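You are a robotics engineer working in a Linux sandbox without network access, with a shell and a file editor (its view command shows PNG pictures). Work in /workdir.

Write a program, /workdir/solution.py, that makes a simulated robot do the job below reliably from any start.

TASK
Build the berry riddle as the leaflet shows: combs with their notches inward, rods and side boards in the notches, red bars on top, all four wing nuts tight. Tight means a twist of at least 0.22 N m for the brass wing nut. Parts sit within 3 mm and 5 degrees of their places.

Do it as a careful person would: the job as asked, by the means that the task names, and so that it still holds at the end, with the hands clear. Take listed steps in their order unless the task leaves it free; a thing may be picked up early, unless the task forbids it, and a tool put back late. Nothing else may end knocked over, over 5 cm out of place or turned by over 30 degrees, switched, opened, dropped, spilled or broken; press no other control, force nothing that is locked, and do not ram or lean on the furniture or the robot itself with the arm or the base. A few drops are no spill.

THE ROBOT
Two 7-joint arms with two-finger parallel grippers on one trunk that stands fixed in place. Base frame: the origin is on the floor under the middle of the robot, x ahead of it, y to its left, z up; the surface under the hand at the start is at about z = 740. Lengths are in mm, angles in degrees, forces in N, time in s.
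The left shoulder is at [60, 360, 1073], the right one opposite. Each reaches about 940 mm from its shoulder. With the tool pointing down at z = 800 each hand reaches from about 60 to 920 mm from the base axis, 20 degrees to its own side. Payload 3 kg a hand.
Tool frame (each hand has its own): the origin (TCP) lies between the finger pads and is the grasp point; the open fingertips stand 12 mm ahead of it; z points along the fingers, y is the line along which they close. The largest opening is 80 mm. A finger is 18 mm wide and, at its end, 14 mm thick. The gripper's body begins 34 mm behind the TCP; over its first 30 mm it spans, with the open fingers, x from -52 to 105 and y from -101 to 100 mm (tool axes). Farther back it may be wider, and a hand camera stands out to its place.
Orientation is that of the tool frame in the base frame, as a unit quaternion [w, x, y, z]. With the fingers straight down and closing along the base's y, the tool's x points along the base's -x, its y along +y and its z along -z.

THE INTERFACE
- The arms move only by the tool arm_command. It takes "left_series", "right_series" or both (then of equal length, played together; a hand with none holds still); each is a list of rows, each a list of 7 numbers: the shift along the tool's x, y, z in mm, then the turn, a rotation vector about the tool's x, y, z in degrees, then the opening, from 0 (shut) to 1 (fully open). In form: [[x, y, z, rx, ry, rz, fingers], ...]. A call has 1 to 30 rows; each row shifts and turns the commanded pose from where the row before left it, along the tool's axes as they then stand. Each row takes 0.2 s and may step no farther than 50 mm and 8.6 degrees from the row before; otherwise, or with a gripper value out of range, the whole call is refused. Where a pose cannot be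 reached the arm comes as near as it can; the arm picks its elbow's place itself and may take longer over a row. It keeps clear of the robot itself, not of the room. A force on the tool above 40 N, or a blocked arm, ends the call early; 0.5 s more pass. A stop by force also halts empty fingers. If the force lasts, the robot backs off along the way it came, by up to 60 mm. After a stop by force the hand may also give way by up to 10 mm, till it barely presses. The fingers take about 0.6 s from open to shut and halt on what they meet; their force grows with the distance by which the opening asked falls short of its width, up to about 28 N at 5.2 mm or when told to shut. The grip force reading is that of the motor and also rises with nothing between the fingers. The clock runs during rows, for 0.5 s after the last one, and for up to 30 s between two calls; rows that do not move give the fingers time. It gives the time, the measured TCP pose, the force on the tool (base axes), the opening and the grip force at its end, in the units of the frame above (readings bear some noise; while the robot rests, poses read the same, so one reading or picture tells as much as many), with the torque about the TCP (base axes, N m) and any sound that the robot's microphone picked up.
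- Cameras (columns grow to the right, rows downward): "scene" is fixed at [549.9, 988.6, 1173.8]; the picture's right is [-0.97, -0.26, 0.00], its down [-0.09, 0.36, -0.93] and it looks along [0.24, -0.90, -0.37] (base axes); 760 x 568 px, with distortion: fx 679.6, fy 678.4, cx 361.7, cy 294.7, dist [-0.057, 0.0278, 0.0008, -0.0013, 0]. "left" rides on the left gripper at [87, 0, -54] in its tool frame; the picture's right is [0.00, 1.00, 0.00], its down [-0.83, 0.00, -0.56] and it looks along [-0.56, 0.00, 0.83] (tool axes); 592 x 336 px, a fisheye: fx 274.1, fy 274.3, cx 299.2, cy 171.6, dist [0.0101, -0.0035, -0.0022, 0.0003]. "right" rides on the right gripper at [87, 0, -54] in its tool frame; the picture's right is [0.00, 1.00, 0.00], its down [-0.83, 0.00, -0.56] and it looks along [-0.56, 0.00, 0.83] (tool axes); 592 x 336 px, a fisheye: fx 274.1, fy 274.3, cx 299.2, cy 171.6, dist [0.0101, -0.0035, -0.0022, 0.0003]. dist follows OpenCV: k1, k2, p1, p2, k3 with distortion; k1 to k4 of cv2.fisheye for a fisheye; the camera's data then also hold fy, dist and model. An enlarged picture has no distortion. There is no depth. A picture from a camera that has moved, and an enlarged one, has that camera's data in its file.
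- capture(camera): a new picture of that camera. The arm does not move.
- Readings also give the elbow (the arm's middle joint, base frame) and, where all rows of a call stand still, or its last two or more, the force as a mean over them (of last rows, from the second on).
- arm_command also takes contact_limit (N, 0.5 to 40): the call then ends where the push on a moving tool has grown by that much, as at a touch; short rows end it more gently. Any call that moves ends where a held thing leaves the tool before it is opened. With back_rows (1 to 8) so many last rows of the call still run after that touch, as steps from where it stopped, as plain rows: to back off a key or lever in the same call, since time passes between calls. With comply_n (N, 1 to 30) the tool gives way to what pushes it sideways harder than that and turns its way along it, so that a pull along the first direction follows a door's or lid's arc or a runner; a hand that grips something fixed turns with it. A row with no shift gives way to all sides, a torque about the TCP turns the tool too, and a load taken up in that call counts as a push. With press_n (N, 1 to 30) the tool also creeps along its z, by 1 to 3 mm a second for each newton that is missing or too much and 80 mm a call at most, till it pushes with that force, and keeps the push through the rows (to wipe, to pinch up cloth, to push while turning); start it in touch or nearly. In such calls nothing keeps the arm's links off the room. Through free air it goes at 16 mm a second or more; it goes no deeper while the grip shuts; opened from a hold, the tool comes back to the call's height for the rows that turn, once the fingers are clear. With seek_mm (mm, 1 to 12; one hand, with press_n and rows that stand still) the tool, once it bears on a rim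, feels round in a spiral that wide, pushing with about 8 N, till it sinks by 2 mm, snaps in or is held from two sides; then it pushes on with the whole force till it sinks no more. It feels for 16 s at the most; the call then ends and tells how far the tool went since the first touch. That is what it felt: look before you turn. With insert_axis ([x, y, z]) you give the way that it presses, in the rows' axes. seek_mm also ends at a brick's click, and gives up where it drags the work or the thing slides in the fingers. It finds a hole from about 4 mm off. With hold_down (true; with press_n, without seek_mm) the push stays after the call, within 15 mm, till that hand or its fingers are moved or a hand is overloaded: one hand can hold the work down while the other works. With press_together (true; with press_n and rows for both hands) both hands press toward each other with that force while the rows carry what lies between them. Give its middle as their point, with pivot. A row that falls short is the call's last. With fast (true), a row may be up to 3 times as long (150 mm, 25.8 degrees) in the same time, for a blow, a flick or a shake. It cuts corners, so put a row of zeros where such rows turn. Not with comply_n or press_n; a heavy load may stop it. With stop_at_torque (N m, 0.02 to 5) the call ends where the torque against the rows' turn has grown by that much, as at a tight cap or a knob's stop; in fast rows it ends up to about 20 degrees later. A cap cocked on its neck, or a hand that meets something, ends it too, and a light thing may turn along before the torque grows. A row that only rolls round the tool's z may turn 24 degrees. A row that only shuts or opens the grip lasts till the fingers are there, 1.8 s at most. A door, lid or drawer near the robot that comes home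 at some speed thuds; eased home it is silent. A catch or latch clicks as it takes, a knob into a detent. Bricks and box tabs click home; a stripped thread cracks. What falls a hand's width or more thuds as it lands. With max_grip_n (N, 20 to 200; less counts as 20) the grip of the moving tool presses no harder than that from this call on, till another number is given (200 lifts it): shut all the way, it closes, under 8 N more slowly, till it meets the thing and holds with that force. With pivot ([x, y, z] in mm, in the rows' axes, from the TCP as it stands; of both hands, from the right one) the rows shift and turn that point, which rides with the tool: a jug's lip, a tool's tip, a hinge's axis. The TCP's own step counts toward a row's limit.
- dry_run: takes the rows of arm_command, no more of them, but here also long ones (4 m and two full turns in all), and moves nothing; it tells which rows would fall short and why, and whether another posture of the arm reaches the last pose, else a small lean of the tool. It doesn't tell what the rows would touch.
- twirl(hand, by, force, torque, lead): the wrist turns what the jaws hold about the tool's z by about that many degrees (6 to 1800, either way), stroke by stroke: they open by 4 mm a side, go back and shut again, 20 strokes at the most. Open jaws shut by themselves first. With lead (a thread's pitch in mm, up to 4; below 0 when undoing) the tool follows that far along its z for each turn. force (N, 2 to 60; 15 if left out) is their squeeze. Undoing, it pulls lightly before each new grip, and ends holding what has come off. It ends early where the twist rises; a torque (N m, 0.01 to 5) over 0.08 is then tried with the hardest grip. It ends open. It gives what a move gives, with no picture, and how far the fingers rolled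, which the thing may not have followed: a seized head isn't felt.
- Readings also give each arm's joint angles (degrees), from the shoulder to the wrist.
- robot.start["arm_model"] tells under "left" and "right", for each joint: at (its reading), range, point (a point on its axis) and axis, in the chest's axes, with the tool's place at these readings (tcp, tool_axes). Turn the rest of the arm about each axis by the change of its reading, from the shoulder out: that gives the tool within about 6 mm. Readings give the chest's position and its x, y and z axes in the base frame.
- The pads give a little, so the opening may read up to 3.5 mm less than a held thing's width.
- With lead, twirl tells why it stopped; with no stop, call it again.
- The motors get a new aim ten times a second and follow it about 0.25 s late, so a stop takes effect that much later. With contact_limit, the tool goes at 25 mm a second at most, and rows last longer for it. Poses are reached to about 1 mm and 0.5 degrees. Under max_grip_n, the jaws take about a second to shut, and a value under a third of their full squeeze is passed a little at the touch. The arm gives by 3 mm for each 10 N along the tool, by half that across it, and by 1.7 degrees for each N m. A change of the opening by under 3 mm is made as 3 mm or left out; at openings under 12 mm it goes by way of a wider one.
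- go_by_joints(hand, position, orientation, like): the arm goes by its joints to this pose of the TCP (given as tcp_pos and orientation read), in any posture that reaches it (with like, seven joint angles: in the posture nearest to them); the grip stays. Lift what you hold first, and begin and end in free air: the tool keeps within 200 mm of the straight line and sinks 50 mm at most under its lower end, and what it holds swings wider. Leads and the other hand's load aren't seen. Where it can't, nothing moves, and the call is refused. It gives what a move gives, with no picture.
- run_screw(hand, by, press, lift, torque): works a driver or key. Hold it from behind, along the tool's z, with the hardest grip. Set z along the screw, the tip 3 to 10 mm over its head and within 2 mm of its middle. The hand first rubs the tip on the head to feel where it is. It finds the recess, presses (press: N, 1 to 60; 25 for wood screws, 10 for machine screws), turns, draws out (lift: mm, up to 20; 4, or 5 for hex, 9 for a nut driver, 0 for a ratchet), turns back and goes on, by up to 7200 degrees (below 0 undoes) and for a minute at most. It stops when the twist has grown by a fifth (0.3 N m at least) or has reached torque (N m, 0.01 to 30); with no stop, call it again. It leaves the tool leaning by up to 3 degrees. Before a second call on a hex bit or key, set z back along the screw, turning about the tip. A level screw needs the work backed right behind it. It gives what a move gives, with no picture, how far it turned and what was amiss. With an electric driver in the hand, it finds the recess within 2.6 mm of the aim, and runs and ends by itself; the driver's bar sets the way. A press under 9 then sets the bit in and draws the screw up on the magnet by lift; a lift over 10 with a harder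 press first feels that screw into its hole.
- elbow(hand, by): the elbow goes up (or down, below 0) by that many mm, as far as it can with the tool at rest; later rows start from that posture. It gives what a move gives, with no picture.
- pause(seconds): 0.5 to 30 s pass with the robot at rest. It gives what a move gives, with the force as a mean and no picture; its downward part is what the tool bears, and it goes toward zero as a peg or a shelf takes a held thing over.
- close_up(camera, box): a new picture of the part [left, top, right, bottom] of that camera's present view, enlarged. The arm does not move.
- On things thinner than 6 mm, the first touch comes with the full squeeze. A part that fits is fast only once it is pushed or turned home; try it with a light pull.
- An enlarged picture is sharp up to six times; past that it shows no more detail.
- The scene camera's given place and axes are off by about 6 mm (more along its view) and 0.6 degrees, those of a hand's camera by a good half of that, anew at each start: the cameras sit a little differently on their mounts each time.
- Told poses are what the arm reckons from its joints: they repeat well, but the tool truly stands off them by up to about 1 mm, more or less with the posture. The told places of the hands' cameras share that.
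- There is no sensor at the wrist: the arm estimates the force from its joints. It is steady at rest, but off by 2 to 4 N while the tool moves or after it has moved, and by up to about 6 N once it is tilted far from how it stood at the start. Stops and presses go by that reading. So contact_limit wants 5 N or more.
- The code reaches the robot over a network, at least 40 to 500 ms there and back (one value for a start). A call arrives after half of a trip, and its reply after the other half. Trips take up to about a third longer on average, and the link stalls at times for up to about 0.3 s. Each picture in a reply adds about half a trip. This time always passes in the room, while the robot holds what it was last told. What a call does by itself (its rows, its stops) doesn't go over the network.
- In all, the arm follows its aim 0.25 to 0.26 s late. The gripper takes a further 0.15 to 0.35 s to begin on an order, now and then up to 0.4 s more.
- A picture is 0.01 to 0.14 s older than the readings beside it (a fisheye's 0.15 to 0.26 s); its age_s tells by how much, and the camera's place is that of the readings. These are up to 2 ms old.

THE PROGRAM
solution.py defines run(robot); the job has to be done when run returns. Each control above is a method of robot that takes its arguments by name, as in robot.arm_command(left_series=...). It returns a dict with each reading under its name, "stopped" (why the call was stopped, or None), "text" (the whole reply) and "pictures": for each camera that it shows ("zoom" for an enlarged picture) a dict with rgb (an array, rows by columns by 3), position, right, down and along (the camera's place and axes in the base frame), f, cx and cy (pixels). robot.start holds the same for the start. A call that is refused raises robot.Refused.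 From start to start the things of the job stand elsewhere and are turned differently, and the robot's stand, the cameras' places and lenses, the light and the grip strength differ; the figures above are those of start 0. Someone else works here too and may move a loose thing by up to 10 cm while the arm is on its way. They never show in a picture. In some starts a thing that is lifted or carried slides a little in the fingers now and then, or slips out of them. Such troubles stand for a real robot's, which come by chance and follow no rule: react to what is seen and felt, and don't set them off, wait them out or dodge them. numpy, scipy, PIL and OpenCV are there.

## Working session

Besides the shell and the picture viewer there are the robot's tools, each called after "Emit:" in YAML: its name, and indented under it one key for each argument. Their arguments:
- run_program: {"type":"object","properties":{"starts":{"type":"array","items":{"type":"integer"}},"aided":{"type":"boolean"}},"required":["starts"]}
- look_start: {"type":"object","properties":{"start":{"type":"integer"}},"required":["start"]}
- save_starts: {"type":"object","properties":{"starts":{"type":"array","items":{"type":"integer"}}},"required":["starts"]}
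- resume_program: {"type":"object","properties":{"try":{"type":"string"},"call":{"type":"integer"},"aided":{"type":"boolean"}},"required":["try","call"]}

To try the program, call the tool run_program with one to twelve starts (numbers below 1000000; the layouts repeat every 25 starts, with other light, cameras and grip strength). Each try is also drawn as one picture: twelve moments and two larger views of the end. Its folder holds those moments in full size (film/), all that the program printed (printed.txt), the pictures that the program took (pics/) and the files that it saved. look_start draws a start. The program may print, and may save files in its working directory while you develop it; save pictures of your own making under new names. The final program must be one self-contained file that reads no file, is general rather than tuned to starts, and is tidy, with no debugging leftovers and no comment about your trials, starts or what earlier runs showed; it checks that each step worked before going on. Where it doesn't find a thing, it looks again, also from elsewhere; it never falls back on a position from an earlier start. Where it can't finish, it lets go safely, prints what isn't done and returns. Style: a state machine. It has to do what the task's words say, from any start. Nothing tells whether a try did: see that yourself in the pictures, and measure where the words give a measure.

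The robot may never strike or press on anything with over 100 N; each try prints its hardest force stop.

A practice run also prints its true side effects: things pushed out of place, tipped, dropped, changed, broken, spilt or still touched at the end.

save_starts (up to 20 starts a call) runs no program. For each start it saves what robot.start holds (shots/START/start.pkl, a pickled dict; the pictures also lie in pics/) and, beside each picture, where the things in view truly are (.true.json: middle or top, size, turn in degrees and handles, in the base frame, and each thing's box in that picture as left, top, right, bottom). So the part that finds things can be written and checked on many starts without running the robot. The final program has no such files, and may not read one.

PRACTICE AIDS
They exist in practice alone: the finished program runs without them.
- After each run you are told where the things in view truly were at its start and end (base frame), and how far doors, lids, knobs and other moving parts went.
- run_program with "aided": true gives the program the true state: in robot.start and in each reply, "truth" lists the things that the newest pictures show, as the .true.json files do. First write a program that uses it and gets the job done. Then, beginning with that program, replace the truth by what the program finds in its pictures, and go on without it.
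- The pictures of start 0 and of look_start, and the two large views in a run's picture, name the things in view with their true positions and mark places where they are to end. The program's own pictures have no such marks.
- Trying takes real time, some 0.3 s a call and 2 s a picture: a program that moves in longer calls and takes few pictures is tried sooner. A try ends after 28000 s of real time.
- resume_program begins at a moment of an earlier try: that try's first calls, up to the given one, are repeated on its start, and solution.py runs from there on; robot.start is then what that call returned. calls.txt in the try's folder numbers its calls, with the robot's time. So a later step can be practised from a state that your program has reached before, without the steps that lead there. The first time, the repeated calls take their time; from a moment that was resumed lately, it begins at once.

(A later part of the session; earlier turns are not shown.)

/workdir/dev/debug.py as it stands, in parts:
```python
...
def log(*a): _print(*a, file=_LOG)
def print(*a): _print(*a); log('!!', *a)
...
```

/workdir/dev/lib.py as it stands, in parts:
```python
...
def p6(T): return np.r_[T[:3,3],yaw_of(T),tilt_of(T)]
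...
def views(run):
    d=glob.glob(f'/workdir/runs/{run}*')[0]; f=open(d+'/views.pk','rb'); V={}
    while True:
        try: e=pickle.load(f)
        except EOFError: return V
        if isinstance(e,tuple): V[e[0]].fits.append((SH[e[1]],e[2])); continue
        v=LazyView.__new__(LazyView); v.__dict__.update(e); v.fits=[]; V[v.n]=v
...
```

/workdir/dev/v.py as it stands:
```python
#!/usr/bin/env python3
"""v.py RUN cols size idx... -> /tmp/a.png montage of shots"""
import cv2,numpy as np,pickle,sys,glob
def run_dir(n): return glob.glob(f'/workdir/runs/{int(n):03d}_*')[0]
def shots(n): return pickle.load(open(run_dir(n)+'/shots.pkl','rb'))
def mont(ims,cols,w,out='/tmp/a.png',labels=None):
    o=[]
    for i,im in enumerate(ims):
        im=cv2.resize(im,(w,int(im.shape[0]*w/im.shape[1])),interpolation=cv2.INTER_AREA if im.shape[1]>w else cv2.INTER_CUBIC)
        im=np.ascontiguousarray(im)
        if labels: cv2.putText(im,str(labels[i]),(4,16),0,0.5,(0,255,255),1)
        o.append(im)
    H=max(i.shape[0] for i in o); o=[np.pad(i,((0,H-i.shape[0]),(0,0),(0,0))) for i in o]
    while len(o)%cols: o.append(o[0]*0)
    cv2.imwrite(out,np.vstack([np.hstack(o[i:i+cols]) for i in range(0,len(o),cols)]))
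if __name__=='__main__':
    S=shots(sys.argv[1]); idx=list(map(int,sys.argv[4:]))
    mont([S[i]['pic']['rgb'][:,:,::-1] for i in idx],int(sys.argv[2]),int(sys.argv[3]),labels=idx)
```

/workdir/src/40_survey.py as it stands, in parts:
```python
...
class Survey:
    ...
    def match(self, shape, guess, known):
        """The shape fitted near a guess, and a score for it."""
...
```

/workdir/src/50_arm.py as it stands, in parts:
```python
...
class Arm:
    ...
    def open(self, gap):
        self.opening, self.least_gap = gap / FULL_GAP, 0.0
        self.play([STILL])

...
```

```bash
cd /workdir && sed -n 291,560p src/70_states.py; cat dev/debug.py dev/r.py dev/build.sh dev/brief.sh
```

```text
        tool = part.pose @ move.grasp
        over = at_height(tool, arm.aim[2, 3])
        arm.demand(arm.go(over))
        arm.align(over, max(0.5, (move.gap - width) / 6))
        arm.demand(arm.sink(arm.pose[2, 3] - tool[2, 3], 5, limit=7))
        if not arm.shut(width):
            raise Setback(f"the fingers did not shut on the {part.shape.name}")
        return centred(inverse(arm.pose) @ part.pose, move.grasp)

    def draw_base(self):
        arm, bench = self.move.arm, self.bench
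        in_hand = self.take_hold()
        way = [base.pose @ inverse(in_hand) for base in bench.base_sweep(bench.site)[1:]]
        arm.demand(arm.go(*way, stride=8, contact_limit=25))
        bench.set_base(arm.pose @ in_hand)
        self.let_go()
        self.refit_riddle([self.overlook(heading(arm.aim))])
        return State.SURVEY

    def pick(self):
        move, arm = self.move, self.move.arm
        self.held = self.take_hold()
        self.origin, self.attempts = move.part.pose, 0
        arm.demand(arm.go(raised(arm.aim, 16), stride=4, rest=0))
        arm.travel(at_height(arm.aim, TRAVEL_Z))
        self.measure_held(arm.look(self.held_points()))
        return State.APPROACH if move.seat else State.PARK

    def park(self):
        """Sets the carried part down on the table."""
        move, arm, part = self.move, self.arm, self.move.part
        arm.travel(at_height(self.tool_for(move.goal), TRAVEL_Z))
        view = arm.look(np.concatenate([self.held_points(), apply(move.goal, part.shape.skin)]))
        self.measure_held(view)
        if move.goal is not self.origin:
            self.watch_neighbours(view, move.goal)
        for height in (45, 15, 15):   # it may have slid in the fingers, and touch too early
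            tool = self.tool_for(move.goal)
            arm.demand(arm.go(at_height(tool, arm.aim[2, 3] + 5), raised(tool, height), stride=30, rest=0))
            arm.sink(height + 0.4, 5, limit=6)
            if arm.pose[2, 3] < tool[2, 3] + 2:
                break
            arm.demand(arm.go(raised(arm.aim, 10), stride=5))
            self.measure_held(arm.look(self.held_points()))
        else:
            raise Setback(f"the {part.shape.name} met something over the table")
        part.pose = move.goal
        self.let_go()
        if move.goal is self.origin:
            return State.RECOVER
        arm.travel(at_height(arm.aim, TRAVEL_Z))
        self.refit(part, [arm.look(part.points)], ON_TABLE[part.shape])
        return State.CHOOSE

    # ------------------------------------------------------------ building in

    def approach(self):
        """Carries the part over the riddle, and measures that."""
        view = self.overlook(heading(self.tool_for(self.seat_pose())))
        self.move.part.pose = view.tool @ self.held
        self.refit_riddle([view])
        return State.AIM

    def aim(self):
        """Holds the part just over its seat and measures the two against each other."""
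        arm, bench, shape = self.arm, self.bench, self.move.part.shape
        on_studs = shape not in (ROD, BOARD)
        hover = raised(self.tool_for(self.seat_pose()), ENTRY[shape] + (13 if on_studs else 6))
        arm.demand(arm.go(at_height(hover, max(arm.aim[2, 3], hover[2, 3])), hover, stride=30))
        if on_studs:
            places = [bench.base.pose @ shift(x, y) for x, y in STUD_PLACES]
            mark = min(places, key=lambda place: distance(place, hover @ shift(x=40)))
            points = apply(mark, corners(box(-8, 8, -8, 8, STUD_TOP - 14, STUD_TOP)))
        else:
            comb = min(bench.open_combs(), key=lambda comb: distance(comb.pose, hover @ MOUNT))
            mark, points = comb.pose, around(comb.points, hover @ shift(x=85), 40)
        view = arm.look(np.concatenate([self.held_points(), points]))
        self.measure_held(view)
        if on_studs:
            play = np.array([1, shape is NUT, 0, 0, 0, 0])   # a comb or a bar hides the stud's top
            found = fit([view], STUD, mark, 2.5 * play, play, bench.solids(bench.base))
        else:
            found = refine([view], COMB, mark, mark, [0.5, 0.5, 0.2, 0, 0, 0], bench.solids(comb))
        if found.support > GOOD_FIT and found.points > 12 and distance(found.pose, mark) < 2.5:
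            bench.set_base(shift(*(found.pose[:2, 3] - mark[:2, 3])) @ bench.base.pose)
        hover = raised(self.tool_for(self.seat_pose()), ENTRY[shape] + 3) @ shift(*FEELERS[self.attempts])
        arm.demand(arm.go(raised(hover, 3), hover, stride=8))
        arm.align(hover, *{BOARD: (0.35, 120), ROD: (0.6, 60)}.get(shape, (0.5, 0)))
        return State.ENTER

    def lower(self, depth):
        """Lowers the carried part, and tells whether it went freely or was pushed up in the fingers."""
        arm, shape, before = self.arm, self.move.part.shape, self.held
        bottom = arm.aim[2, 3] - depth
        stopped = arm.sink(depth, 2, limit=6)
        if shape is NUT:
            if arm.pose[2, 3] > bottom + 2.5:
                arm.feel_way()
            stopped = arm.pose[2, 3] > bottom + 2.5
        self.measure_held(arm.look(self.held_points()))
        near_end = np.sign(before[0, 0]) * shape.boxes[:, 1, 0].max() * X
        return not stopped and abs(apply(self.held, near_end) - apply(before, near_end))[2] < 2.2

    def set_outward(self, by):
        """Combs and bars are set outward within their play, which leaves room for the rods and boards."""
        outward = unit((self.seat_pose()[:3, 3] - self.bench.base.pose[:3, 3]) * (X + Y))
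        self.arm.demand(self.arm.go(shift(*outward * by) @ self.arm.aim, stride=1))

    def enter(self):
        """Lowers the part a little way into its seat; a bar has to pass the ends of the boards as well."""
        move, arm, shape = self.move, self.arm, self.move.part.shape
        top = arm.aim
        entered = self.lower(3 + min({COMB: 11, BAR: 10, NUT: PLAIN_TIP - 0.5}.get(shape, 7), ENTRY[shape] - move.short))
        if entered and shape is BAR:
            self.set_outward(1.3 + 0.3 * self.attempts)
            entered = self.lower(9)
        if entered:
            return State.SEAT
        self.attempts += 1
        arm.demand(arm.go(raised(top, 8), stride=5))
        if self.attempts == len(FEELERS):
            raise Setback(f"the {shape.name} does not go into its seat")
        return State.APPROACH if self.attempts % 3 == 1 else State.AIM

    def seat(self):
        """Lowers the part home and lets it go."""
        move, arm, shape = self.move, self.arm, self.move.part.shape
        goal = self.seat_pose()
        if shape is COMB:
            arm.demand(arm.sink(arm.aim[2, 3] - self.tool_for(goal)[2, 3] - 2, 5, limit=10))
            self.set_outward(1.6)
        if shape is NUT:
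            arm.open(WING_GAP)
            self.held, move.part.pose = None, raised(goal, ENTRY[NUT] - PLAIN_TIP)
        else:
            if not move.short:
                arm.sink(arm.aim[2, 3] - self.tool_for(goal)[2, 3] + 0.3, 4, limit=8)
            move.part.pose = goal
            self.let_go()
        self.bench.build_in(move.part, move.seat)
        self.surveys = 0
        return State.TIGHTEN if shape is NUT else State.CHECK

    # ------------------------------------------------------------ the nuts

    def measure_nut(self):
        """Fits the nut on its stud, and tells how high it stands over the bar."""
        nut, home = self.move.part, self.bench.place_of(self.move.seat)
        view = self.arm.look(apply(home, corners(box(-18, 18, -18, 18, 0, 26))), margin=45)
        found = Fit(nut.pose, 0.33)
        for turn in (0, -45, 45, 90):
            if found.support < GOOD_FIT:
                guess = flat_pose(*home[:2, 3], nut.pose[2, 3], yaw_of(nut.pose) + turn)
                found = max(found, fit([view], NUT, guess, [2, 2, 3, 0, 0, 25], [0.5, 0.5, 3, 0, 0, 25]), key=lambda each: each.support)
        nut.pose = found.pose
        return found.pose[2, 3] - home[2, 3]

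    def grip_nut(self, start):
        """Goes round the wings with open fingers, and shuts them on the hub."""
        arm = self.arm
        arm.opening, arm.least_gap = WING_GAP / FULL_GAP, 0.0
        arm.demand(arm.play([STILL] + arm.path(arm.aim, [start], 9)))
        if not arm.shut(self.move.grip.width):
            if arm.gap < 2 * STUD_RADIUS + 1:
                self.move.seat.part = None
            raise Setback("the fingers did not shut on the nut")

    def turn_nut(self, end, pace, press, enough):
        """Turns the gripped nut till the hand is at the end of its stroke; tells whether the twist became enough."""
        arm = self.arm
        while (way := (heading(arm.aim) - heading(end) + 90) % 360 - 90) > 2:
            count = math.ceil(way / pace)
            stopped = arm.play([np.array([0, 0, way / 360 * PITCH + press, 0, 0, way]) / count] * count, stop_at_torque=0.35)
            press = 0.0
            if stopped or arm.twist > enough / 2:
                for _ in range(6):
                    arm.play([np.array([0, 0, 0, 0, 0, 4]), STILL, STILL])
                    if not enough / 4 < arm.twist < enough:
                        break
                if arm.twist >= enough:
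                    return True
        return False

    def tighten(self):
        """Runs the nut down in half turns, the last ones slowly.

        The twist that it bears is the reading with the fingers shut, less the reading when they have opened.
        """
        seat, nut, arm = self.move.seat, self.move.part, self.use(self.move.arm)
        last = arm.azimuth(nut.pose) + arm.side * np.mean(arm.roll_range) - 90

        def at(yaw):
            return tool_pose(*self.bench.place_of(seat)[:2, 3], TURNING_Z, yaw)

        def along_wings():
            return at(last + 15 + (yaw_of(nut.pose) - last - 15) % 180)

        if distance(arm.aim, at(0)) > 12:
            self.refit_riddle([self.overlook(heading(along_wings()))])
            arm.travel(raised(along_wings(), 22), gap=WING_GAP)
            arm.demand(arm.sink(22, 5, limit=7))
        height, start, idle = self.measure_nut(), along_wings(), 0.0
        for _ in range(30):
            self.grip_nut(start)
            if self.turn_nut(at(last), 22.5 if height > 1.6 else 6, 1.2 * (height > 5), idle + TIGHT + 0.12):
                loaded = arm.twist
                arm.open(WING_GAP)
                idle, nut.pose = arm.twist, flat_pose(*nut.pose[:2, 3], self.bench.place_of(seat)[2, 3], heading(arm.aim) + 32)
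                height, start = self.measure_nut(), along_wings()
                if loaded - idle >= TIGHT:
                    break
            else:
                start, height = at(last + 180), height - PITCH * ((heading(start) - last) % 360) / 360
        else:
            raise Setback("the nut does not become tight")
        arm.demand(arm.go(raised(arm.aim, 24), stride=12, rest=0))
        if height > 2.5:
            raise Setback("the nut binds before it is down")
        seat.tight = True
        return State.CHOOSE

    # ------------------------------------------------------------ setbacks and the end

    def free_hand(self):
        """Lets go, and rises."""
        arm = self.arm
        self.held = None
        if arm.aim[2, 3] < TRAVEL_Z - 1:
            if arm.gap > 1 and not arm.opening:
                arm.open(arm.gap + RELEASE_GAP)
            arm.least_gap = 0.0
            arm.travel(at_height(arm.aim, TRAVEL_Z))

    def recover(self):
        """A part that the hand still holds goes back to where it lay; then the robot looks at how things stand."""
        if self.uncalibrated:
            return State.CALIBRATE
        if self.held is not None and self.arm.least_gap:
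            self.arm.travel(at_height(self.arm.aim, TRAVEL_Z))
            self.move.goal, self.move.seat = self.origin, None
            return State.PARK
        self.free_hand()
        self.unsure = True
        return State.CHECK if len(self.bench.built) > 1 else State.SURVEY

    def finish(self):
        """Sets down what the hand may hold, clears the hands away and tells what is left to do."""
        for seat in self.bench.seats:
            if not seat.part:
                print(f"Not done: a {seat.shape.name} is not in its place.")
            elif seat.shape is NUT and not seat.tight:
                print("Not done: a nut is not tight.")
        if self.held is not None and self.arm.least_gap:
            self.arm.travel(at_height(self.tool_for(self.origin), TRAVEL_Z))
            self.arm.sink(TRAVEL_Z - self.tool_for(self.origin)[2, 3], 5, limit=6)
        self.free_hand()
        self.use(None)
        return None


def run(robot):
    job, state = Job(robot), State.CALIBRATE
    while state:
        state = job.step(state)


# ================================================================ dev hooks
import pickle as _pk, os as _os, time as _time, traceback as _tb
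RESUME = None
np.set_printoptions(precision=2, suppress=True, linewidth=220)
_LOG = open('log.txt', 'w', buffering=1); _G = dict(calls=0, views=0, t=0.0)
_print = print
def log(*a): _print(*a, file=_LOG)
def print(*a): _print(*a); log('!!', *a)
def _p(T): return np.r_[T[:3, 3], yaw_of(T), tilt_of(T)]
class _Proxy:
    def __init__(self, r): self._r = r; self.start = r.start; self.Refused = r.Refused
    def __getattr__(self, n):
        def f(**k):
            _G['calls'] += 1; r = getattr(self._r, n)(**k); _G['t'] = r.get('time', _G['t'])
            if r.get('stopped'): log('    stop c%d' % _G['calls'], r['stopped'][:200])
            if 'ound' in r.get('text', '') and n != 'close_up':
                log('    snd c%d' % _G['calls'], [l for l in r['text'].split('\n') if 'ound' in l])
            if 'truth' in r: _G['truth'] = r['truth']
            return r
        return f
_SH = {s.name: s for s in (BASE, BAR, COMB, ROD, BOARD, NUT, STUD)}
class _P(_pk.Pickler):
    def persistent_id(self, o):
        if isinstance(o, Shape): return ('shape', o.name)
        if isinstance(o, _Proxy): return ('robot', 0)
        if o is _G['robot'].Refused: return ('refused', 0)
        if isinstance(o, type) and o.__name__ in globals() and globals()[o.__name__] is o: return ('cls', o.__name__)
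    def reducer_override(self, o):
        if type(o).__name__ in globals() and globals()[type(o).__name__] is type(o) and not isinstance(o, enum.Enum) and type(o).__name__ != 'Rotation':
            return (object.__new__, (type(o),), o.__dict__)
        return NotImplemented
class _U(_pk.Unpickler):
    def persistent_load(self, i): return _SH[i[1]] if i[0] == 'shape' else _G['robot'] if i[0] == 'robot' else _G['robot'].Refused if i[0] == 'refused' else globals()[i[1]]
_look = Arm.look
def _look2(self, *a, **k):
    v = _look(self, *a, **k); _G['views'] += 1; v.n = _G['views']; j = _G['job']
    d = {k: x for k, x in v.__dict__.items() if k not in ('lab', 'rgb')}; d['png'] = cv2.imencode('.jpg', v.rgb, [1, 97, cv2.IMWRITE_JPEG_SAMPLING_FACTOR, cv2.IMWRITE_JPEG_SAMPLING_FACTOR_444])[1]
    d['parts'] = [(p.shape.name, p.pose) for p in j.bench.parts if p]; d['held'] = j.held; d['state'] = _G['state']
    d['part'] = j.move and j.move.part.shape.name; d['truth'] = _G.get('truth'); d['call'] = _G['calls']
    _pk.dump(d, _G['vf']); _G['vf'].flush(); return v
Arm.look = _look2
def _wrap(name):
    f = globals()[name]
    def g(views, shape, pose, *a, **k):
        _G['d'] = _G.get('d', 0) + 1
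        try: r = f(views, shape, pose, *a, **k)
        finally: _G['d'] -= 1
        if not _G['d'] and not _G.get('quiet'): log('    %s v%d %s s%.2f n%d' % (name, views[0].n, shape.name, r.support, r.points), difference(pose, r.pose))
        if not _G['d'] and not _G.get('quiet'): _pk.dump((views[0].n, shape.name, r.pose), _G['vf'])
        return r
    globals()[name] = g
_wrap('fit'); _wrap('refine')
_find = Survey.find
def _find2(self, *a):
    _G['quiet'] = 1; r = _find(self, *a); _G['quiet'] = 0
    log('    found', '; '.join('%s %.0f %.0f %.0f y%.0f t%.0f' % (p.shape.name, *_p(p.pose)) for p in r)); return r
Survey.find = _find2
_align = Arm.align
def _align2(self, goal, *a):
    c = _G['calls']; e = difference(goal, self.pose); _align(self, goal, *a); log('    align', e, '->', difference(goal, self.pose), _G['calls'] - c)
Arm.align = _align2
_sink = Arm.sink
def _sink2(self, by, *a, **k):
    g = raised(self.aim, -by); r = _sink(self, by, *a, **k); log('    sink %.1f' % by, difference(g, self.pose), 'F', self.force); return r
Arm.sink = _sink2
_shut = Arm.shut
def _shut2(self, g):
    r = _shut(self, g)
    if _G['state'] != 'TIGHTEN' or not r: log('    shut %.1f -> %.1f' % (g, self.gap))
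    return r
Arm.shut = _shut2
_turn = Job.turn_nut
def _turn2(self, *a, **k):
    r = _turn(self, *a, **k); m = self.arm; log('    turn', a[1], _p(m.pose)[:3], 'h%.0f' % heading(m.pose), 'F', m.force, 'T', m.twist, 'gap', m.gap, r, 't%.0f' % _G['t']); return r
Job.turn_nut = _turn2
_open = Arm.open
def _open2(self, g):
    t = self.twist; _open(self, g)
    if _G['state'] == 'TIGHTEN' and g: log('    opened: twist', t, '->', self.twist)
Arm.open = _open2
def run(robot):
    _G['robot'] = _Proxy(robot); _G['vf'] = open('views.pk', 'wb'); sf = open('states.pk', 'wb'); t0 = _time.time()
    if RESUME:
        f = open(RESUME[0] + '/states.pk', 'rb'); _G['calls'] = RESUME[1]
        while True:
            c, name, blob = _pk.load(f)
            if c == RESUME[1] and (len(RESUME) < 3 or name == RESUME[2]): break
        import io, zlib; job = _U(io.BytesIO(zlib.decompress(blob))).load(); state = State[name]
        if 'patch_job' in globals(): patch_job(job)
    else: job, state = Job(_G['robot']), State.CALIBRATE
    _G['job'] = job
    while state:
        import io, zlib; b = io.BytesIO(); _P(b).dump(job); _pk.dump((_G['calls'], state.name, zlib.compress(b.getvalue(), 1)), sf); sf.flush()
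        m = job.move; _G['state'] = state.name
        log('%s c%d t%.0f r%.0f' % (state.name, _G['calls'], _G['t'], _time.time() - t0), *(['%s %s at' % (m.arm.name, m.part.shape.name), _p(m.part.pose), 'to', _p(m.goal), 'grasp', inverse(m.grasp)[:3, 3], 'gap', m.gap, 'short', m.short] if state.name in ('PICK', 'DRAW_BASE') else []))
        try: state = job.step(state)
        except Exception: log(_tb.format_exc()); raise
    log('END c%d t%.0f r%.0f' % (_G['calls'], _G['t'], _time.time() - t0), job.arms[0].corrections and {k: difference(np.eye(4), v) for k, v in job.arms[0].corrections.items()})
_feel = Arm.feel_way
def _feel2(self):
    p = self.pose; _feel(self); log('    feel', difference(p, self.pose), self.force, 't%.0f' % _G['t'], self.readings['text'][:300].replace('\n', ' '))
Arm.feel_way = _feel2
RESUME = ('/workdir/runs/021_start2', 413, 'CHECK')
def patch_job(job):
    for p in job.bench.parts:
        u, s, vt = np.linalg.svd(p.pose[:3, :3]); log(s); p.pose = frame(p.pose[:3, 3], u @ vt)
#!/bin/bash
# build.sh [extra files] : solution.py = src/* + extras
cd /workdir; cat src/*.py "$@" > solution.py; python3 -m py_compile solution.py && wc -l solution.py
#!/bin/bash
# brief.sh RUN : one line per move
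d=$(ls -d /workdir/runs/$1* | head -1)
grep "^[A-Z!]" $d/log.txt | sed -E 's/ +/ /g; s/\.[0-9]*//g; s/ grasp.*//' | awk '{printf "%s | ", ($1 ~ /!!|END/) ? substr($0,1,110) : ($1 ~ /PICK|DRAW/) ? $1" "$2" "$4" "$5" "$6" "$8 $9" "$10" "$11" "$12 : substr($1,1,3) $2} /CHOOSE/ {print ""}' | cut -c1-400
```

```bash
cd /workdir && cat dev/lib.py dev/show.py dev/ed.py; ls runs | tail -30; grep -n "v13[6-9] \|v14[0-5] \|^PICK.*bar\|^!!\|^AIM\|^APPR" runs/026_start43/log.txt | sed -n '/bar/,$p' | tail -40 | cut -c1-200
```

```text
import sys,glob; sys.path.insert(0,'/workdir/dev')
for _f in sorted(glob.glob('/workdir/src/*.py')): exec(compile(open(_f).read(),_f,'exec'))
from v import *
np.set_printoptions(precision=2,suppress=True,linewidth=200)
def draw(view,items,others=(),scale=1,im=None):
    if im is None: im=cv2.resize(view.rgb[:,:,::-1],None,fx=scale,fy=scale,interpolation=cv2.INTER_CUBIC).copy()
    for shape,pose in items:
        s=Scan(view,shape,pose,others)
        if not len(s.points): continue
        pl,w=s.peaks(2)
        for p,a,b in zip(s.pixels,pl,w):
            q=(p+0.5)*scale-0.5
            cv2.circle(im,(int(q[0]*16),int(q[1]*16)),14,(0,255,0) if abs(a)<1.2 and b>.25 else (255,0,255),-1,cv2.LINE_AA,4)
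    return im
def p6(T): return np.r_[T[:3,3],yaw_of(T),tilt_of(T)]
def rect(view,T,u0,u1,v0,v1,s=8,grid=True):
    """picture of the plane z=0 of frame T"""
    us=np.arange(u0,u1,1/s); vs=np.arange(v1,v0,-1/s); U,Vv=np.meshgrid(us,vs)
    px,_=view.project(apply(T,np.c_[U.ravel(),Vv.ravel(),0*U.ravel()]))
    im=cv2.remap(view.rgb[:,:,::-1],px.reshape(*U.shape,2).astype(np.float32),None,cv2.INTER_CUBIC)
    if grid:
        im=im.copy()
        for u in range(int(np.ceil(u0)),int(u1)):
            x=int(round((u-u0)*s)); cv2.line(im,(x,0),(x,10 if u%5==0 else 4),(255,255,255),1)
            if u%10==0: cv2.putText(im,str(u),(x-8,22),0,.35,(0,255,255),1)
        for v in range(int(np.ceil(v0)),int(v1)):
            y=int(round((v1-v)*s)); cv2.line(im,(0,y),(10 if v%5==0 else 4,y),(255,255,255),1)
            if v%10==0: cv2.putText(im,str(v),(12,y+3),0,.35,(0,255,255),1)
    return im
def edges_along(view,T,a,b,w,thr=2.0):
    a=np.array(a,float);b=np.array(b,float);w=np.array(w,float); L=np.linalg.norm(b-a); t=np.arange(0,L,0.05)
    P=a+np.outer(t/L,b-a); P=P[:,None]+np.linspace(-1,1,15)[None,:,None]*w
    px,_=view.project(apply(T,P.reshape(-1,3))); c=sample(view.lab,px.reshape(len(t),15,2)).mean(1)
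    g=np.linalg.norm(ndimage.gaussian_filter1d(c,3,axis=0,order=1),axis=1)*20
    k=np.where((g>thr)&(g>=ndimage.maximum_filter1d(g,21)))[0]; ax=np.argmax(abs(b-a))
    return ' '.join('%.2f(%d)'%(P[i,7,ax],g[i]) for i in k)
import pickle
def load_views(path):
    out,truth=pickle.load(open(path,'rb')); cor={'left':np.eye(4),'right':np.eye(4)}; V=[]
    for tag,d in out:
        v=View.__new__(View); v.__dict__.update(d); v.corrections=cor; v.tag=tag
        v.lab=cv2.cvtColor(cv2.GaussianBlur(v.rgb.astype(np.float32)/255,(0,0),0.7),cv2.COLOR_RGB2Lab); V.append(v)
    return V,truth,cor
NAMES={'riddle base':BASE,'birch rod':ROD,'notched comb':COMB,'side board':BOARD,'clamp bar':BAR,'brass wing nut':NUT}
def true_parts(truth):
    out=[]
    for t in truth:
        if t['name'] not in NAMES: continue
        s=NAMES[t['name']]; x,y,z=t['centre']
        out.append((s,flat_pose(x,y,z if s is ROD else z-t['size'][2]/2,t['yaw']+(90 if s in(COMB,BAR) else 0))))
    return out
SH={s.name:s for s in (BASE,BAR,COMB,ROD,BOARD,NUT,STUD)}; SH.update(studs=STUD,riddle=BASE)
def views(run):
    d=glob.glob(f'/workdir/runs/{run}*')[0]; f=open(d+'/views.pk','rb'); V={}
    while True:
        try: e=pickle.load(f)
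        except EOFError: return V
        if isinstance(e,tuple): V[e[0]].fits.append((SH[e[1]],e[2])); continue
        v=LazyView.__new__(LazyView); v.__dict__.update(e); v.fits=[]; V[v.n]=v
class LazyView(View):
    def rgb(self): return cv2.imdecode(self.png,1)
    def lab(self): return cv2.cvtColor(cv2.GaussianBlur(self.rgb.astype(np.float32)/255,(0,0),0.7),cv2.COLOR_RGB2Lab)
def recal(V):
    cor=V[1].corrections={'left':np.eye(4),'right':np.eye(4)}
    for v in V.values(): v.corrections=cor
    for o in (1,6):
        vs=[V[i] for i in range(o,o+5)]; b=Survey(vs[:1]).find({BASE:1},[])[0]
        F=[fit([v],BASE,b.pose,[14,14,7,2,2,2]) for v in vs]
        T,e=calibrate_camera(vs,BASE,flat_pose(*b.pose[:2,3],740,yaw_of(b.pose)),F)
        print([round(f.support,2) for f in F],p6(T),round(e,2),difference(np.eye(4),cor[vs[0].hand]))
import io,zlib,types
class _U(pickle.Unpickler):
    def persistent_load(self,i): return SH[i[1]] if i[0]=='shape' else types.SimpleNamespace(Refused=KeyError) if i[0]=='robot' else KeyError if i[0]=='refused' else globals()[i[1]]
def job_at(run,call,name=None):
    f=open(glob.glob(f'/workdir/runs/{run}*')[0]+'/states.pk','rb')
    while True:
        c,n,b=pickle.load(f)
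        if c==call and name in(None,n): return _U(io.BytesIO(zlib.decompress(b))).load()
def bench_map(B):
    im=np.dstack([B.free*120]*3).astype(np.uint8); im[cells(B.fixed)]=(0,0,255)
    for p in B.parts: im[cells(p.points)]=255
    return im[::-1,::-1]
from lib import *
V=views(sys.argv[1]); w=int(sys.argv[2]); idx=[int(a) for a in sys.argv[3:]]
mont([draw(V[i],V[i].fits) for i in idx],min(len(idx),1800//w),w,labels=[f'{i} {V[i].state}' for i in idx])
def edit(p,*pairs):
    p='/workdir/src/'+p; s=open(p).read()
    for a,b in pairs:
        assert s.count(a)==1,(p,a,s.count(a))
        s=s.replace(a,b)
    open(p,'w').write(s)
def between(p,a,b,new):
    p='/workdir/src/'+p; s=open(p).read(); assert s.count(a)==1,(a,s.count(a)); i=s.index(a); j=s.index(b,i) if b else len(s); open(p,'w').write(s[:i]+new+s[j:])
012_start16
012_start4
013_start3
014_start0
014_start3
015_start0
016_start0
017_start0
018_start0
019_start0
020_start1
021_start2
022_start2
023_start2
024_start4
024_start5
025_start10
025_start11
025_start6
025_start7
025_start8
025_start9
026_start15
026_start19
026_start23
026_start27
026_start31
026_start35
026_start39
026_start43
487:APPROACH c433 t716 r613
488:    fit v141 riddle s0.80 n739 [-0.15 -0.17  0.23 -0.09 -0.11  0.01]
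489:    refine v141 riddle s0.80 n739 [ 0.02  0.02  0.01 -0.   -0.   -0.05]
490:    refine v141 comb s0.86 n264 [ 0.05  0.17 -0.    0.    0.    0.14]
491:    refine v141 comb s0.86 n282 [ 0.01 -0.12  0.   -0.   -0.    0.03]
492:AIM c435 t720 r616
493:    fit v142 bar s0.29 n31 [-3.02 -0.02  0.13  0.09 -0.27 -0.  ]
494:    fit v142 bar s0.31 n34 [-5.49 -0.05  0.15  0.01 -0.29  0.  ]
495:!! AIM: the bar is not seen in the fingers
498:    fit v143 bar s0.28 n30 [-2.69 -0.07 -0.15 -0.02 -0.15 -0.02]
499:    fit v143 bar s0.46 n57 [-18.08  -0.06  -0.19  -0.03  -0.18  -0.02]
503:    fit v144 riddle s0.92 n1815 [-0.13  0.03  0.02  0.05 -0.18  0.03]
504:    refine v144 riddle s0.91 n1798 [ 0.02 -0.07  0.    0.   -0.   -0.06]
505:    refine v144 comb s0.84 n494 [ 0.02  0.16 -0.01  0.   -0.    0.04]
506:    refine v144 comb s0.79 n463 [-0.03 -0.09  0.   -0.   -0.    0.02]
507:    refine v144 rod s1.00 n183 [-0.3   0.05 -0.05  0.   -0.   -0.08]
508:    refine v144 rod s1.00 n317 [ 0.42  0.06 -0.04  0.    0.   -0.06]
509:    refine v144 rod s1.00 n351 [-0.32  0.09 -0.04  0.    0.   -0.01]
510:    refine v144 rod s0.99 n384 [-0.33 -0.33 -0.05  0.    0.    0.03]
511:    refine v144 rod s0.99 n304 [ 0.47  0.28 -0.06  0.    0.    0.02]
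512:    refine v144 rod s1.00 n332 [ 0.34 -0.1  -0.04  0.   -0.   -0.01]
513:    refine v144 rod s0.97 n471 [-0.9  -0.06 -0.03  0.   -0.01 -0.01]
514:    refine v144 board s0.95 n361 [ 0.06  0.08 -0.02 -0.11 -0.   -0.05]
515:    refine v144 board s0.97 n736 [ 0.07 -0.1  -0.01 -0.06  0.   -0.02]
516:    refine v144 bar s0.20 n98 [-0.26  2.45 -0.02 -0.12  0.    0.13]
517:    refine v144 bar s0.27 n115 [-0.39  2.4  -0.01 -0.12 -0.    0.15]
521:PICK c458 t756 r645 right bar at [ 818.47 -373.91  739.99    4.06    0.  ] to [ 683.92 -120.73  792.      0.12    0.  ] grasp [-34.   0.  17.] gap 36 short 0
530:APPROACH c469 t776 r657
535:AIM c471 t779 r661
551:PICK c487 t802 r680 right bar at [ 844.65 -311.49  740.      0.1     0.  ] to [683.49 114.95 792.03   0.12   0.  ] grasp [-34.   0.  17.] gap 36 short 0
560:APPROACH c497 t817 r691
563:AIM c499 t820 r694
589:APPROACH c524 t856 r721
592:AIM c526 t858 r724
630:APPROACH c604 t1013 r880
633:AIM c606 t1016 r883
670:APPROACH c678 t1165 r1037
673:AIM c680 t1168 r1041
727:APPROACH c768 t1353 r1199
730:AIM c770 t1355 r1202
```

```bash
cd /workdir && sed -n 474,520p runs/026_start43/log.txt | cut -c1-210; cat > /tmp/t.py <<'E'
from lib import *
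V=views('026_start43')
for n in range(137,148):
    v=V[n]; t=v.truth or []
    print(n,v.state,v.call,[ (x['name'][:9],np.round(x['centre']),round(x['yaw'])) for x in t if 'bar' in x['name']], p6(v.tool))
E
./py /tmp/t.py; ./py dev/show.py 026_start43 440 138 139 140 141 142 143 144 145
```

```text
    refine v136 board s0.98 n524 [ 1.25  0.09 -0.    0.13  0.    0.02]
    refine v136 board s0.97 n522 [ 0.18 -0.2   0.03  0.01 -0.    0.06]
CHOOSE c423 t700 r602
PICK c423 t700 r603 right bar at [ 827.94 -374.04  740.      3.84    0.  ] to [ 683.86 -120.5   792.01    0.19    0.  ] grasp [-34.   0.  17.] gap 36 short 0
    fit v138 bar s0.97 n272 [-0.56 -0.43 -0.41  0.03  0.04 -0.  ]
    refine v138 bar s0.98 n276 [-0.15 -0.02 -0.   -0.    0.    0.  ]
    fit v139 bar s1.00 n209 [ 0.37  0.03 -0.33  0.01 -0.11 -0.02]
    refine v139 bar s1.00 n209 [-0.19 -0.01 -0.    0.   -0.    0.  ]
    align [ 0.08  0.47  0.01  0.11  0.23 -0.07] -> [ 0.08  0.47  0.01  0.11  0.23 -0.07] 0
    sink 41.0 [-0.3   0.9  -0.3   0.09  0.2  -0.04] F [-0.3 -0.3 -0.6]
    shut 24.0 -> 23.8
    fit v140 bar s0.31 n47 [ -0.19  -0.84 -11.95  -0.06  -0.15  -0.05]
    fit v140 bar s0.41 n60 [ 27.03   0.41 -17.38  -0.07   0.45   0.53]
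APPROACH c433 t716 r613
    fit v141 riddle s0.80 n739 [-0.15 -0.17  0.23 -0.09 -0.11  0.01]
    refine v141 riddle s0.80 n739 [ 0.02  0.02  0.01 -0.   -0.   -0.05]
    refine v141 comb s0.86 n264 [ 0.05  0.17 -0.    0.    0.    0.14]
    refine v141 comb s0.86 n282 [ 0.01 -0.12  0.   -0.   -0.    0.03]
AIM c435 t720 r616
    fit v142 bar s0.29 n31 [-3.02 -0.02  0.13  0.09 -0.27 -0.  ]
    fit v142 bar s0.31 n34 [-5.49 -0.05  0.15  0.01 -0.29  0.  ]
!! AIM: the bar is not seen in the fingers
RECOVER c437 t723 r619
PARK c438 t725 r620
    fit v143 bar s0.28 n30 [-2.69 -0.07 -0.15 -0.02 -0.15 -0.02]
    fit v143 bar s0.46 n57 [-18.08  -0.06  -0.19  -0.03  -0.18  -0.02]
    sink 45.4 [-0.14  0.25  0.18  0.17  0.17 -0.29] F [-0.1  0.3  1.1]
RECOVER c444 t735 r627
CHECK c445 t736 r627
    fit v144 riddle s0.92 n1815 [-0.13  0.03  0.02  0.05 -0.18  0.03]
    refine v144 riddle s0.91 n1798 [ 0.02 -0.07  0.    0.   -0.   -0.06]
    refine v144 comb s0.84 n494 [ 0.02  0.16 -0.01  0.   -0.    0.04]
    refine v144 comb s0.79 n463 [-0.03 -0.09  0.   -0.   -0.    0.02]
    refine v144 rod s1.00 n183 [-0.3   0.05 -0.05  0.   -0.   -0.08]
    refine v144 rod s1.00 n317 [ 0.42  0.06 -0.04  0.    0.   -0.06]
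    refine v144 rod s1.00 n351 [-0.32  0.09 -0.04  0.    0.   -0.01]
    refine v144 rod s0.99 n384 [-0.33 -0.33 -0.05  0.    0.    0.03]
    refine v144 rod s0.99 n304 [ 0.47  0.28 -0.06  0.    0.    0.02]
    refine v144 rod s1.00 n332 [ 0.34 -0.1  -0.04  0.   -0.   -0.01]
    refine v144 rod s0.97 n471 [-0.9  -0.06 -0.03  0.   -0.01 -0.01]
    refine v144 board s0.95 n361 [ 0.06  0.08 -0.02 -0.11 -0.   -0.05]
    refine v144 board s0.97 n736 [ 0.07 -0.1  -0.01 -0.06  0.   -0.02]
    refine v144 bar s0.20 n98 [-0.26  2.45 -0.02 -0.12  0.    0.13]
    refine v144 bar s0.27 n115 [-0.39  2.4  -0.01 -0.12 -0.    0.15]
SURVEY c449 t741 r634
    found bar 818 -374 740 y4 t0; bar 845 -311 740 y0 t0; nut 802 -252 740 y145 t0; nut 622 -406 740 y-7 t0; nut 631 -322 740 y-2 t0; nut 644 -257 740 y166 t0
CHOOSE c458 t756 r645
137 CHECK 423 [('clamp bar', array([ 844., -312.,  753.]), -90), ('clamp bar', array([ 827., -375.,  753.]), -86)] [629.08 -60.53 915.76 -89.6  179.67]
138 PICK 425 [('clamp bar', array([ 844., -312.,  753.]), -90), ('clamp bar', array([ 827., -375.,  753.]), -86)] [ 794.27 -375.7   884.88 -176.15  179.85]
139 PICK 427 [('clamp bar', array([ 844., -312.,  753.]), -90), ('clamp bar', array([ 827., -375.,  753.]), -86)] [ 793.76 -376.08  797.86 -176.11  179.84]
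140 PICK 433 [('clamp bar', array([ 844., -312.,  753.]), -90), ('clamp bar', array([ 826., -374.,  864.]), -86)] [ 793.92 -375.99  885.   -176.13  179.8 ]
141 APPROACH 435 [('clamp bar', array([ 844., -312.,  753.]), -90), ('clamp bar', array([688.,  -1., 894.]), -90)] [ 655.56   -1.54  915.5  -179.99  179.51]
142 AIM 437 [('clamp bar', array([ 844., -312.,  753.]), -90), ('clamp bar', array([ 656., -120.,  858.]), -90)] [ 623.31 -119.91  878.08  179.62  179.79]
143 PARK 440 [('clamp bar', array([ 844., -312.,  753.]), -90), ('clamp bar', array([ 800., -377.,  863.]), -87)] [ 767.6  -378.53  884.   -176.93  179.85]
144 CHECK 447 [('clamp bar', array([ 844., -312.,  753.]), -90), ('clamp bar', array([ 817., -374.,  753.]), -86)] [ 685.71  -57.32  914.76 -179.59  179.88]
145 CHECK 449 [('clamp bar', array([ 844., -312.,  753.]), -90), ('clamp bar', array([ 817., -374.,  753.]), -86)] [ 625.69   52.08  914.64 -179.59  179.88]
146 SURVEY 451 [('clamp bar', array([ 844., -312.,  753.]), -90), ('clamp bar', array([ 817., -374.,  753.]), -86)] [ 701.2  -109.79 1069.17 -179.8   179.53]
147 SURVEY 453 [('clamp bar', array([ 844., -312.,  753.]), -90), ('clamp bar', array([ 817., -374.,  753.]), -86)] [ 700.8  -379.87 1070.27 -179.78  179.53]
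```

View /tmp/a.png

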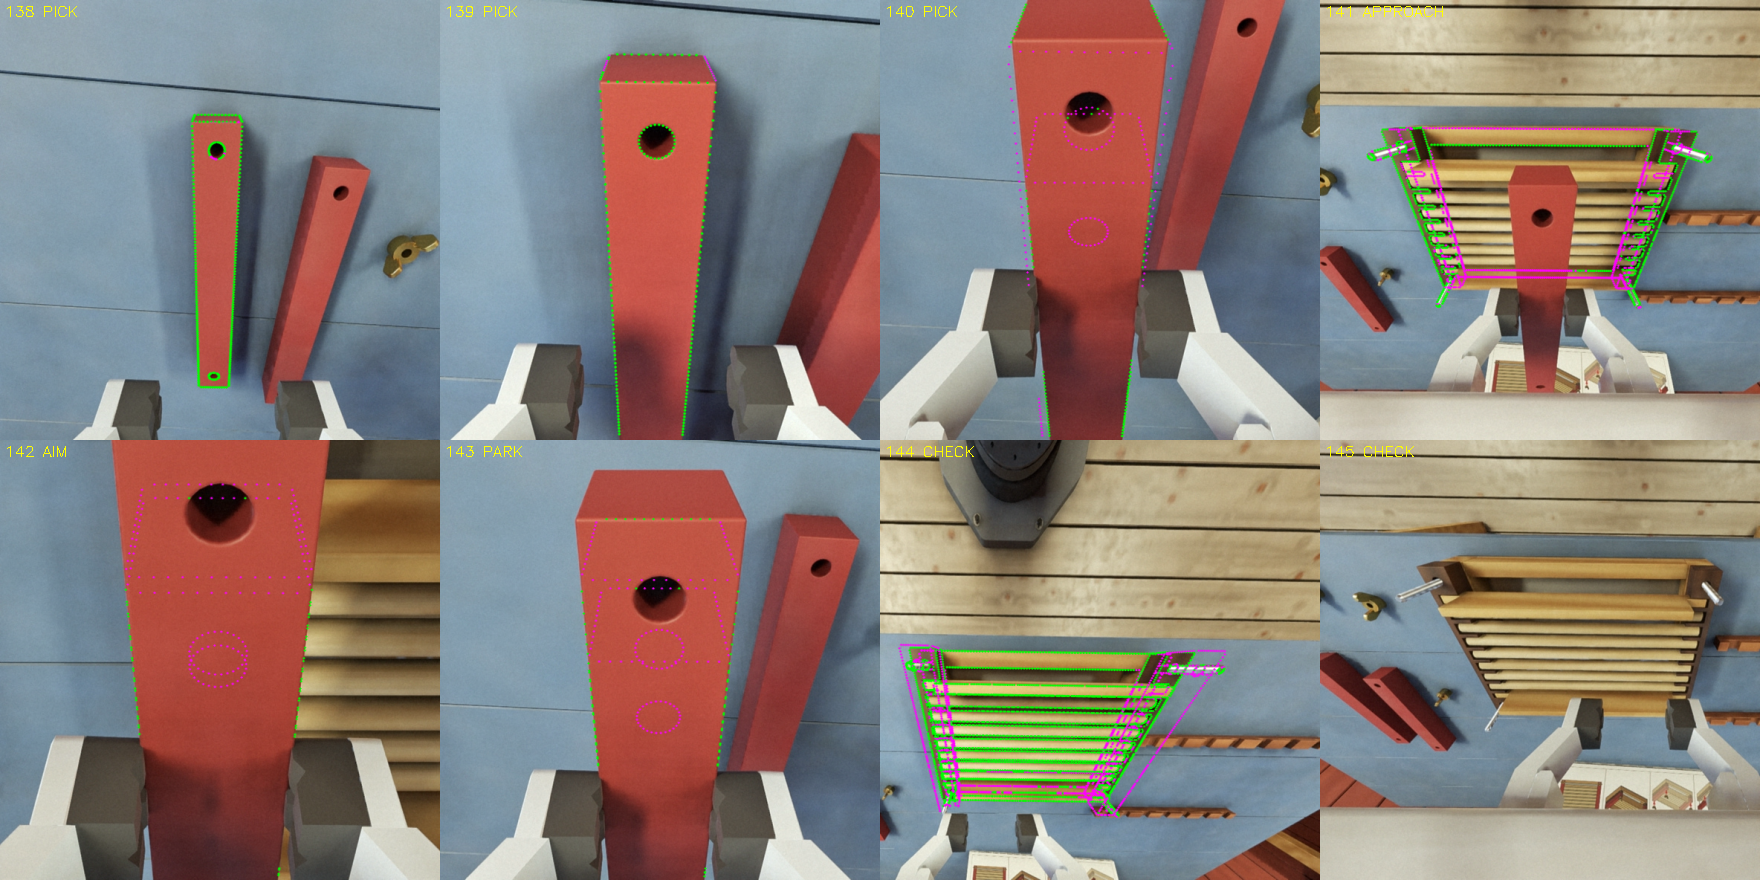

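```bash
cd /workdir && cat > /tmp/t.py <<'E'
import re,glob
for d in sorted(glob.glob('/workdir/runs/02[4-6]*')):
    L=open(d+'/log.txt').read().split('\n'); st=''; shut=False
    for i,l in enumerate(L):
        if re.match('[A-Z]',l): st=l.split()[0]; shut=False
        if 'shut' in l: shut=True
        m=re.match(r'\s+fit v(\d+) (\w+) s([\d.]+) n(\d+) \[(.*)\]',l)
        if m and m[2] not in('riddle','stud','base') and (st in('AIM','PARK','ENTER') or st=='PICK' and shut):
            v=list(map(float,m[5].split()))
            if max(map(abs,v[:3]))>2.5 or abs(v[4])>3 and m[2]!='nut' or float(m[3])<(0.55 if m[2]!='nut' else 0.4): print(d[-11:],st,m[1],m[2],m[3],m[4],[round(x) for x in v])
        if 'slipped' in l: print(d[-11:],l[:80])
E
python3 /tmp/t.py
```

```text
/024_start4 PICK 83 rod 1.00 126 [0, 0, -2, 0, 4, 0]
/024_start4 AIM 164 nut 0.38 40 [-1, 0, 0, 0, 0, 1]
/024_start5 PICK 63 rod 0.46 51 [0, -1, -5, 0, 1, 0]
/024_start5 PICK 63 rod 0.37 62 [0, 0, -14, 0, 1, 0]
/024_start5 AIM 65 rod 0.98 123 [0, -1, 5, 0, 0, 0]
/024_start5 PICK 71 rod 0.46 51 [0, -1, -4, 0, 0, 0]
/024_start5 PICK 71 rod 0.37 64 [1, 0, -19, 0, -2, 0]
/024_start5 AIM 73 rod 0.99 124 [0, -1, 4, 0, 1, 0]
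/024_start5 PICK 95 rod 0.44 56 [0, -1, -5, 0, 0, 0]
/024_start5 PICK 95 rod 0.13 15 [0, 0, 0, 0, 0, 0]
/024_start5 AIM 97 rod 0.96 119 [1, -1, 3, 0, -2, 0]
/024_start5 PICK 111 board 0.31 47 [1, 0, -2, 1, 3, 0]
/024_start5 PICK 111 board 0.32 46 [1, 0, -8, 0, 4, 0]
/024_start5 PICK 171 nut 0.18 25 [1, 0, 2, 0, -1, -11]
/024_start5 PICK 171 nut 0.23 30 [6, 1, 5, 0, -8, -10]
/024_start5 PARK 172 nut 0.24 31 [-1, 1, 1, 1, -1, -12]
/024_start5 PARK 172 nut 0.25 33 [2, 1, 2, 2, -3, -12]
/024_start5 PARK 173 nut 0.20 26 [-1, 1, 1, 1, -1, -11]
/024_start5 PARK 173 nut 0.21 28 [5, 0, 5, -1, -7, -11]
/024_start5 PARK 174 nut 0.25 32 [-1, 1, 1, 1, -1, -12]
/024_start5 PARK 174 nut 0.31 40 [3, 1, 3, 0, -2, -10]
025_start11 AIM 94 rod 0.90 130 [0, 0, -3, 0, 3, 0]
025_start11 !! APPROACH: the part has slipped out of the right hand
/025_start6 AIM 78 rod 0.98 142 [0, 0, -3, 0, 3, 0]
/025_start6 PARK 109 board 0.88 142 [1, 0, -3, 0, -4, 0]
/025_start6 PICK 135 board 0.94 136 [0, 0, -13, 0, 0, 0]
/025_start6 AIM 137 board 0.95 126 [0, 0, -3, 0, -1, 0]
/025_start7 PARK 29 board 0.96 155 [0, 0, -3, 0, 0, 0]
/025_start7 !! APPROACH: the part has slipped out of the left hand
/025_start7 PICK 113 rod 1.00 130 [0, 0, -3, 0, -3, 0]
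/025_start7 !! PICK: the part has slipped out of the right hand
/025_start8 PARK 29 board 1.00 315 [3, 0, 1, 0, 0, 0]
026_start19 AIM 52 rod 1.00 130 [0, 0, -3, 0, 3, 0]
026_start19 !! PICK: the part has slipped out of the left hand
026_start19 PICK 172 nut 0.73 82 [1, 0, 3, 0, -6, 0]
026_start23 PARK 174 nut 0.69 76 [1, 0, 4, 0, 1, 0]
026_start23 PARK 175 nut 0.79 89 [0, 0, -3, 0, -3, 0]
026_start27 PARK 23 board 0.93 164 [-2, 0, -4, 0, 4, 0]
026_start27 AIM 52 rod 1.00 146 [0, 0, -3, 0, 3, 0]
026_start27 PICK 106 board 0.97 147 [0, 0, -3, 0, -3, 0]
026_start27 AIM 116 board 0.97 156 [0, 0, -3, 0, 2, 0]
026_start43 PARK 18 board 1.00 163 [-2, 0, -4, 0, 4, 0]
026_start43 AIM 78 rod 0.97 128 [0, 0, -4, 0, 3, 0]
026_start43 PICK 140 bar 0.31 47 [0, -1, -12, 0, 0, 0]
026_start43 PICK 140 bar 0.41 60 [27, 0, -17, 0, 0, 1]
026_start43 AIM 142 bar 0.29 31 [-3, 0, 0, 0, 0, 0]
026_start43 AIM 142 bar 0.31 34 [-5, 0, 0, 0, 0, 0]
026_start43 PARK 143 bar 0.28 30 [-3, 0, 0, 0, 0, 0]
026_start43 PARK 143 bar 0.46 57 [-18, 0, 0, 0, 0, 0]
```

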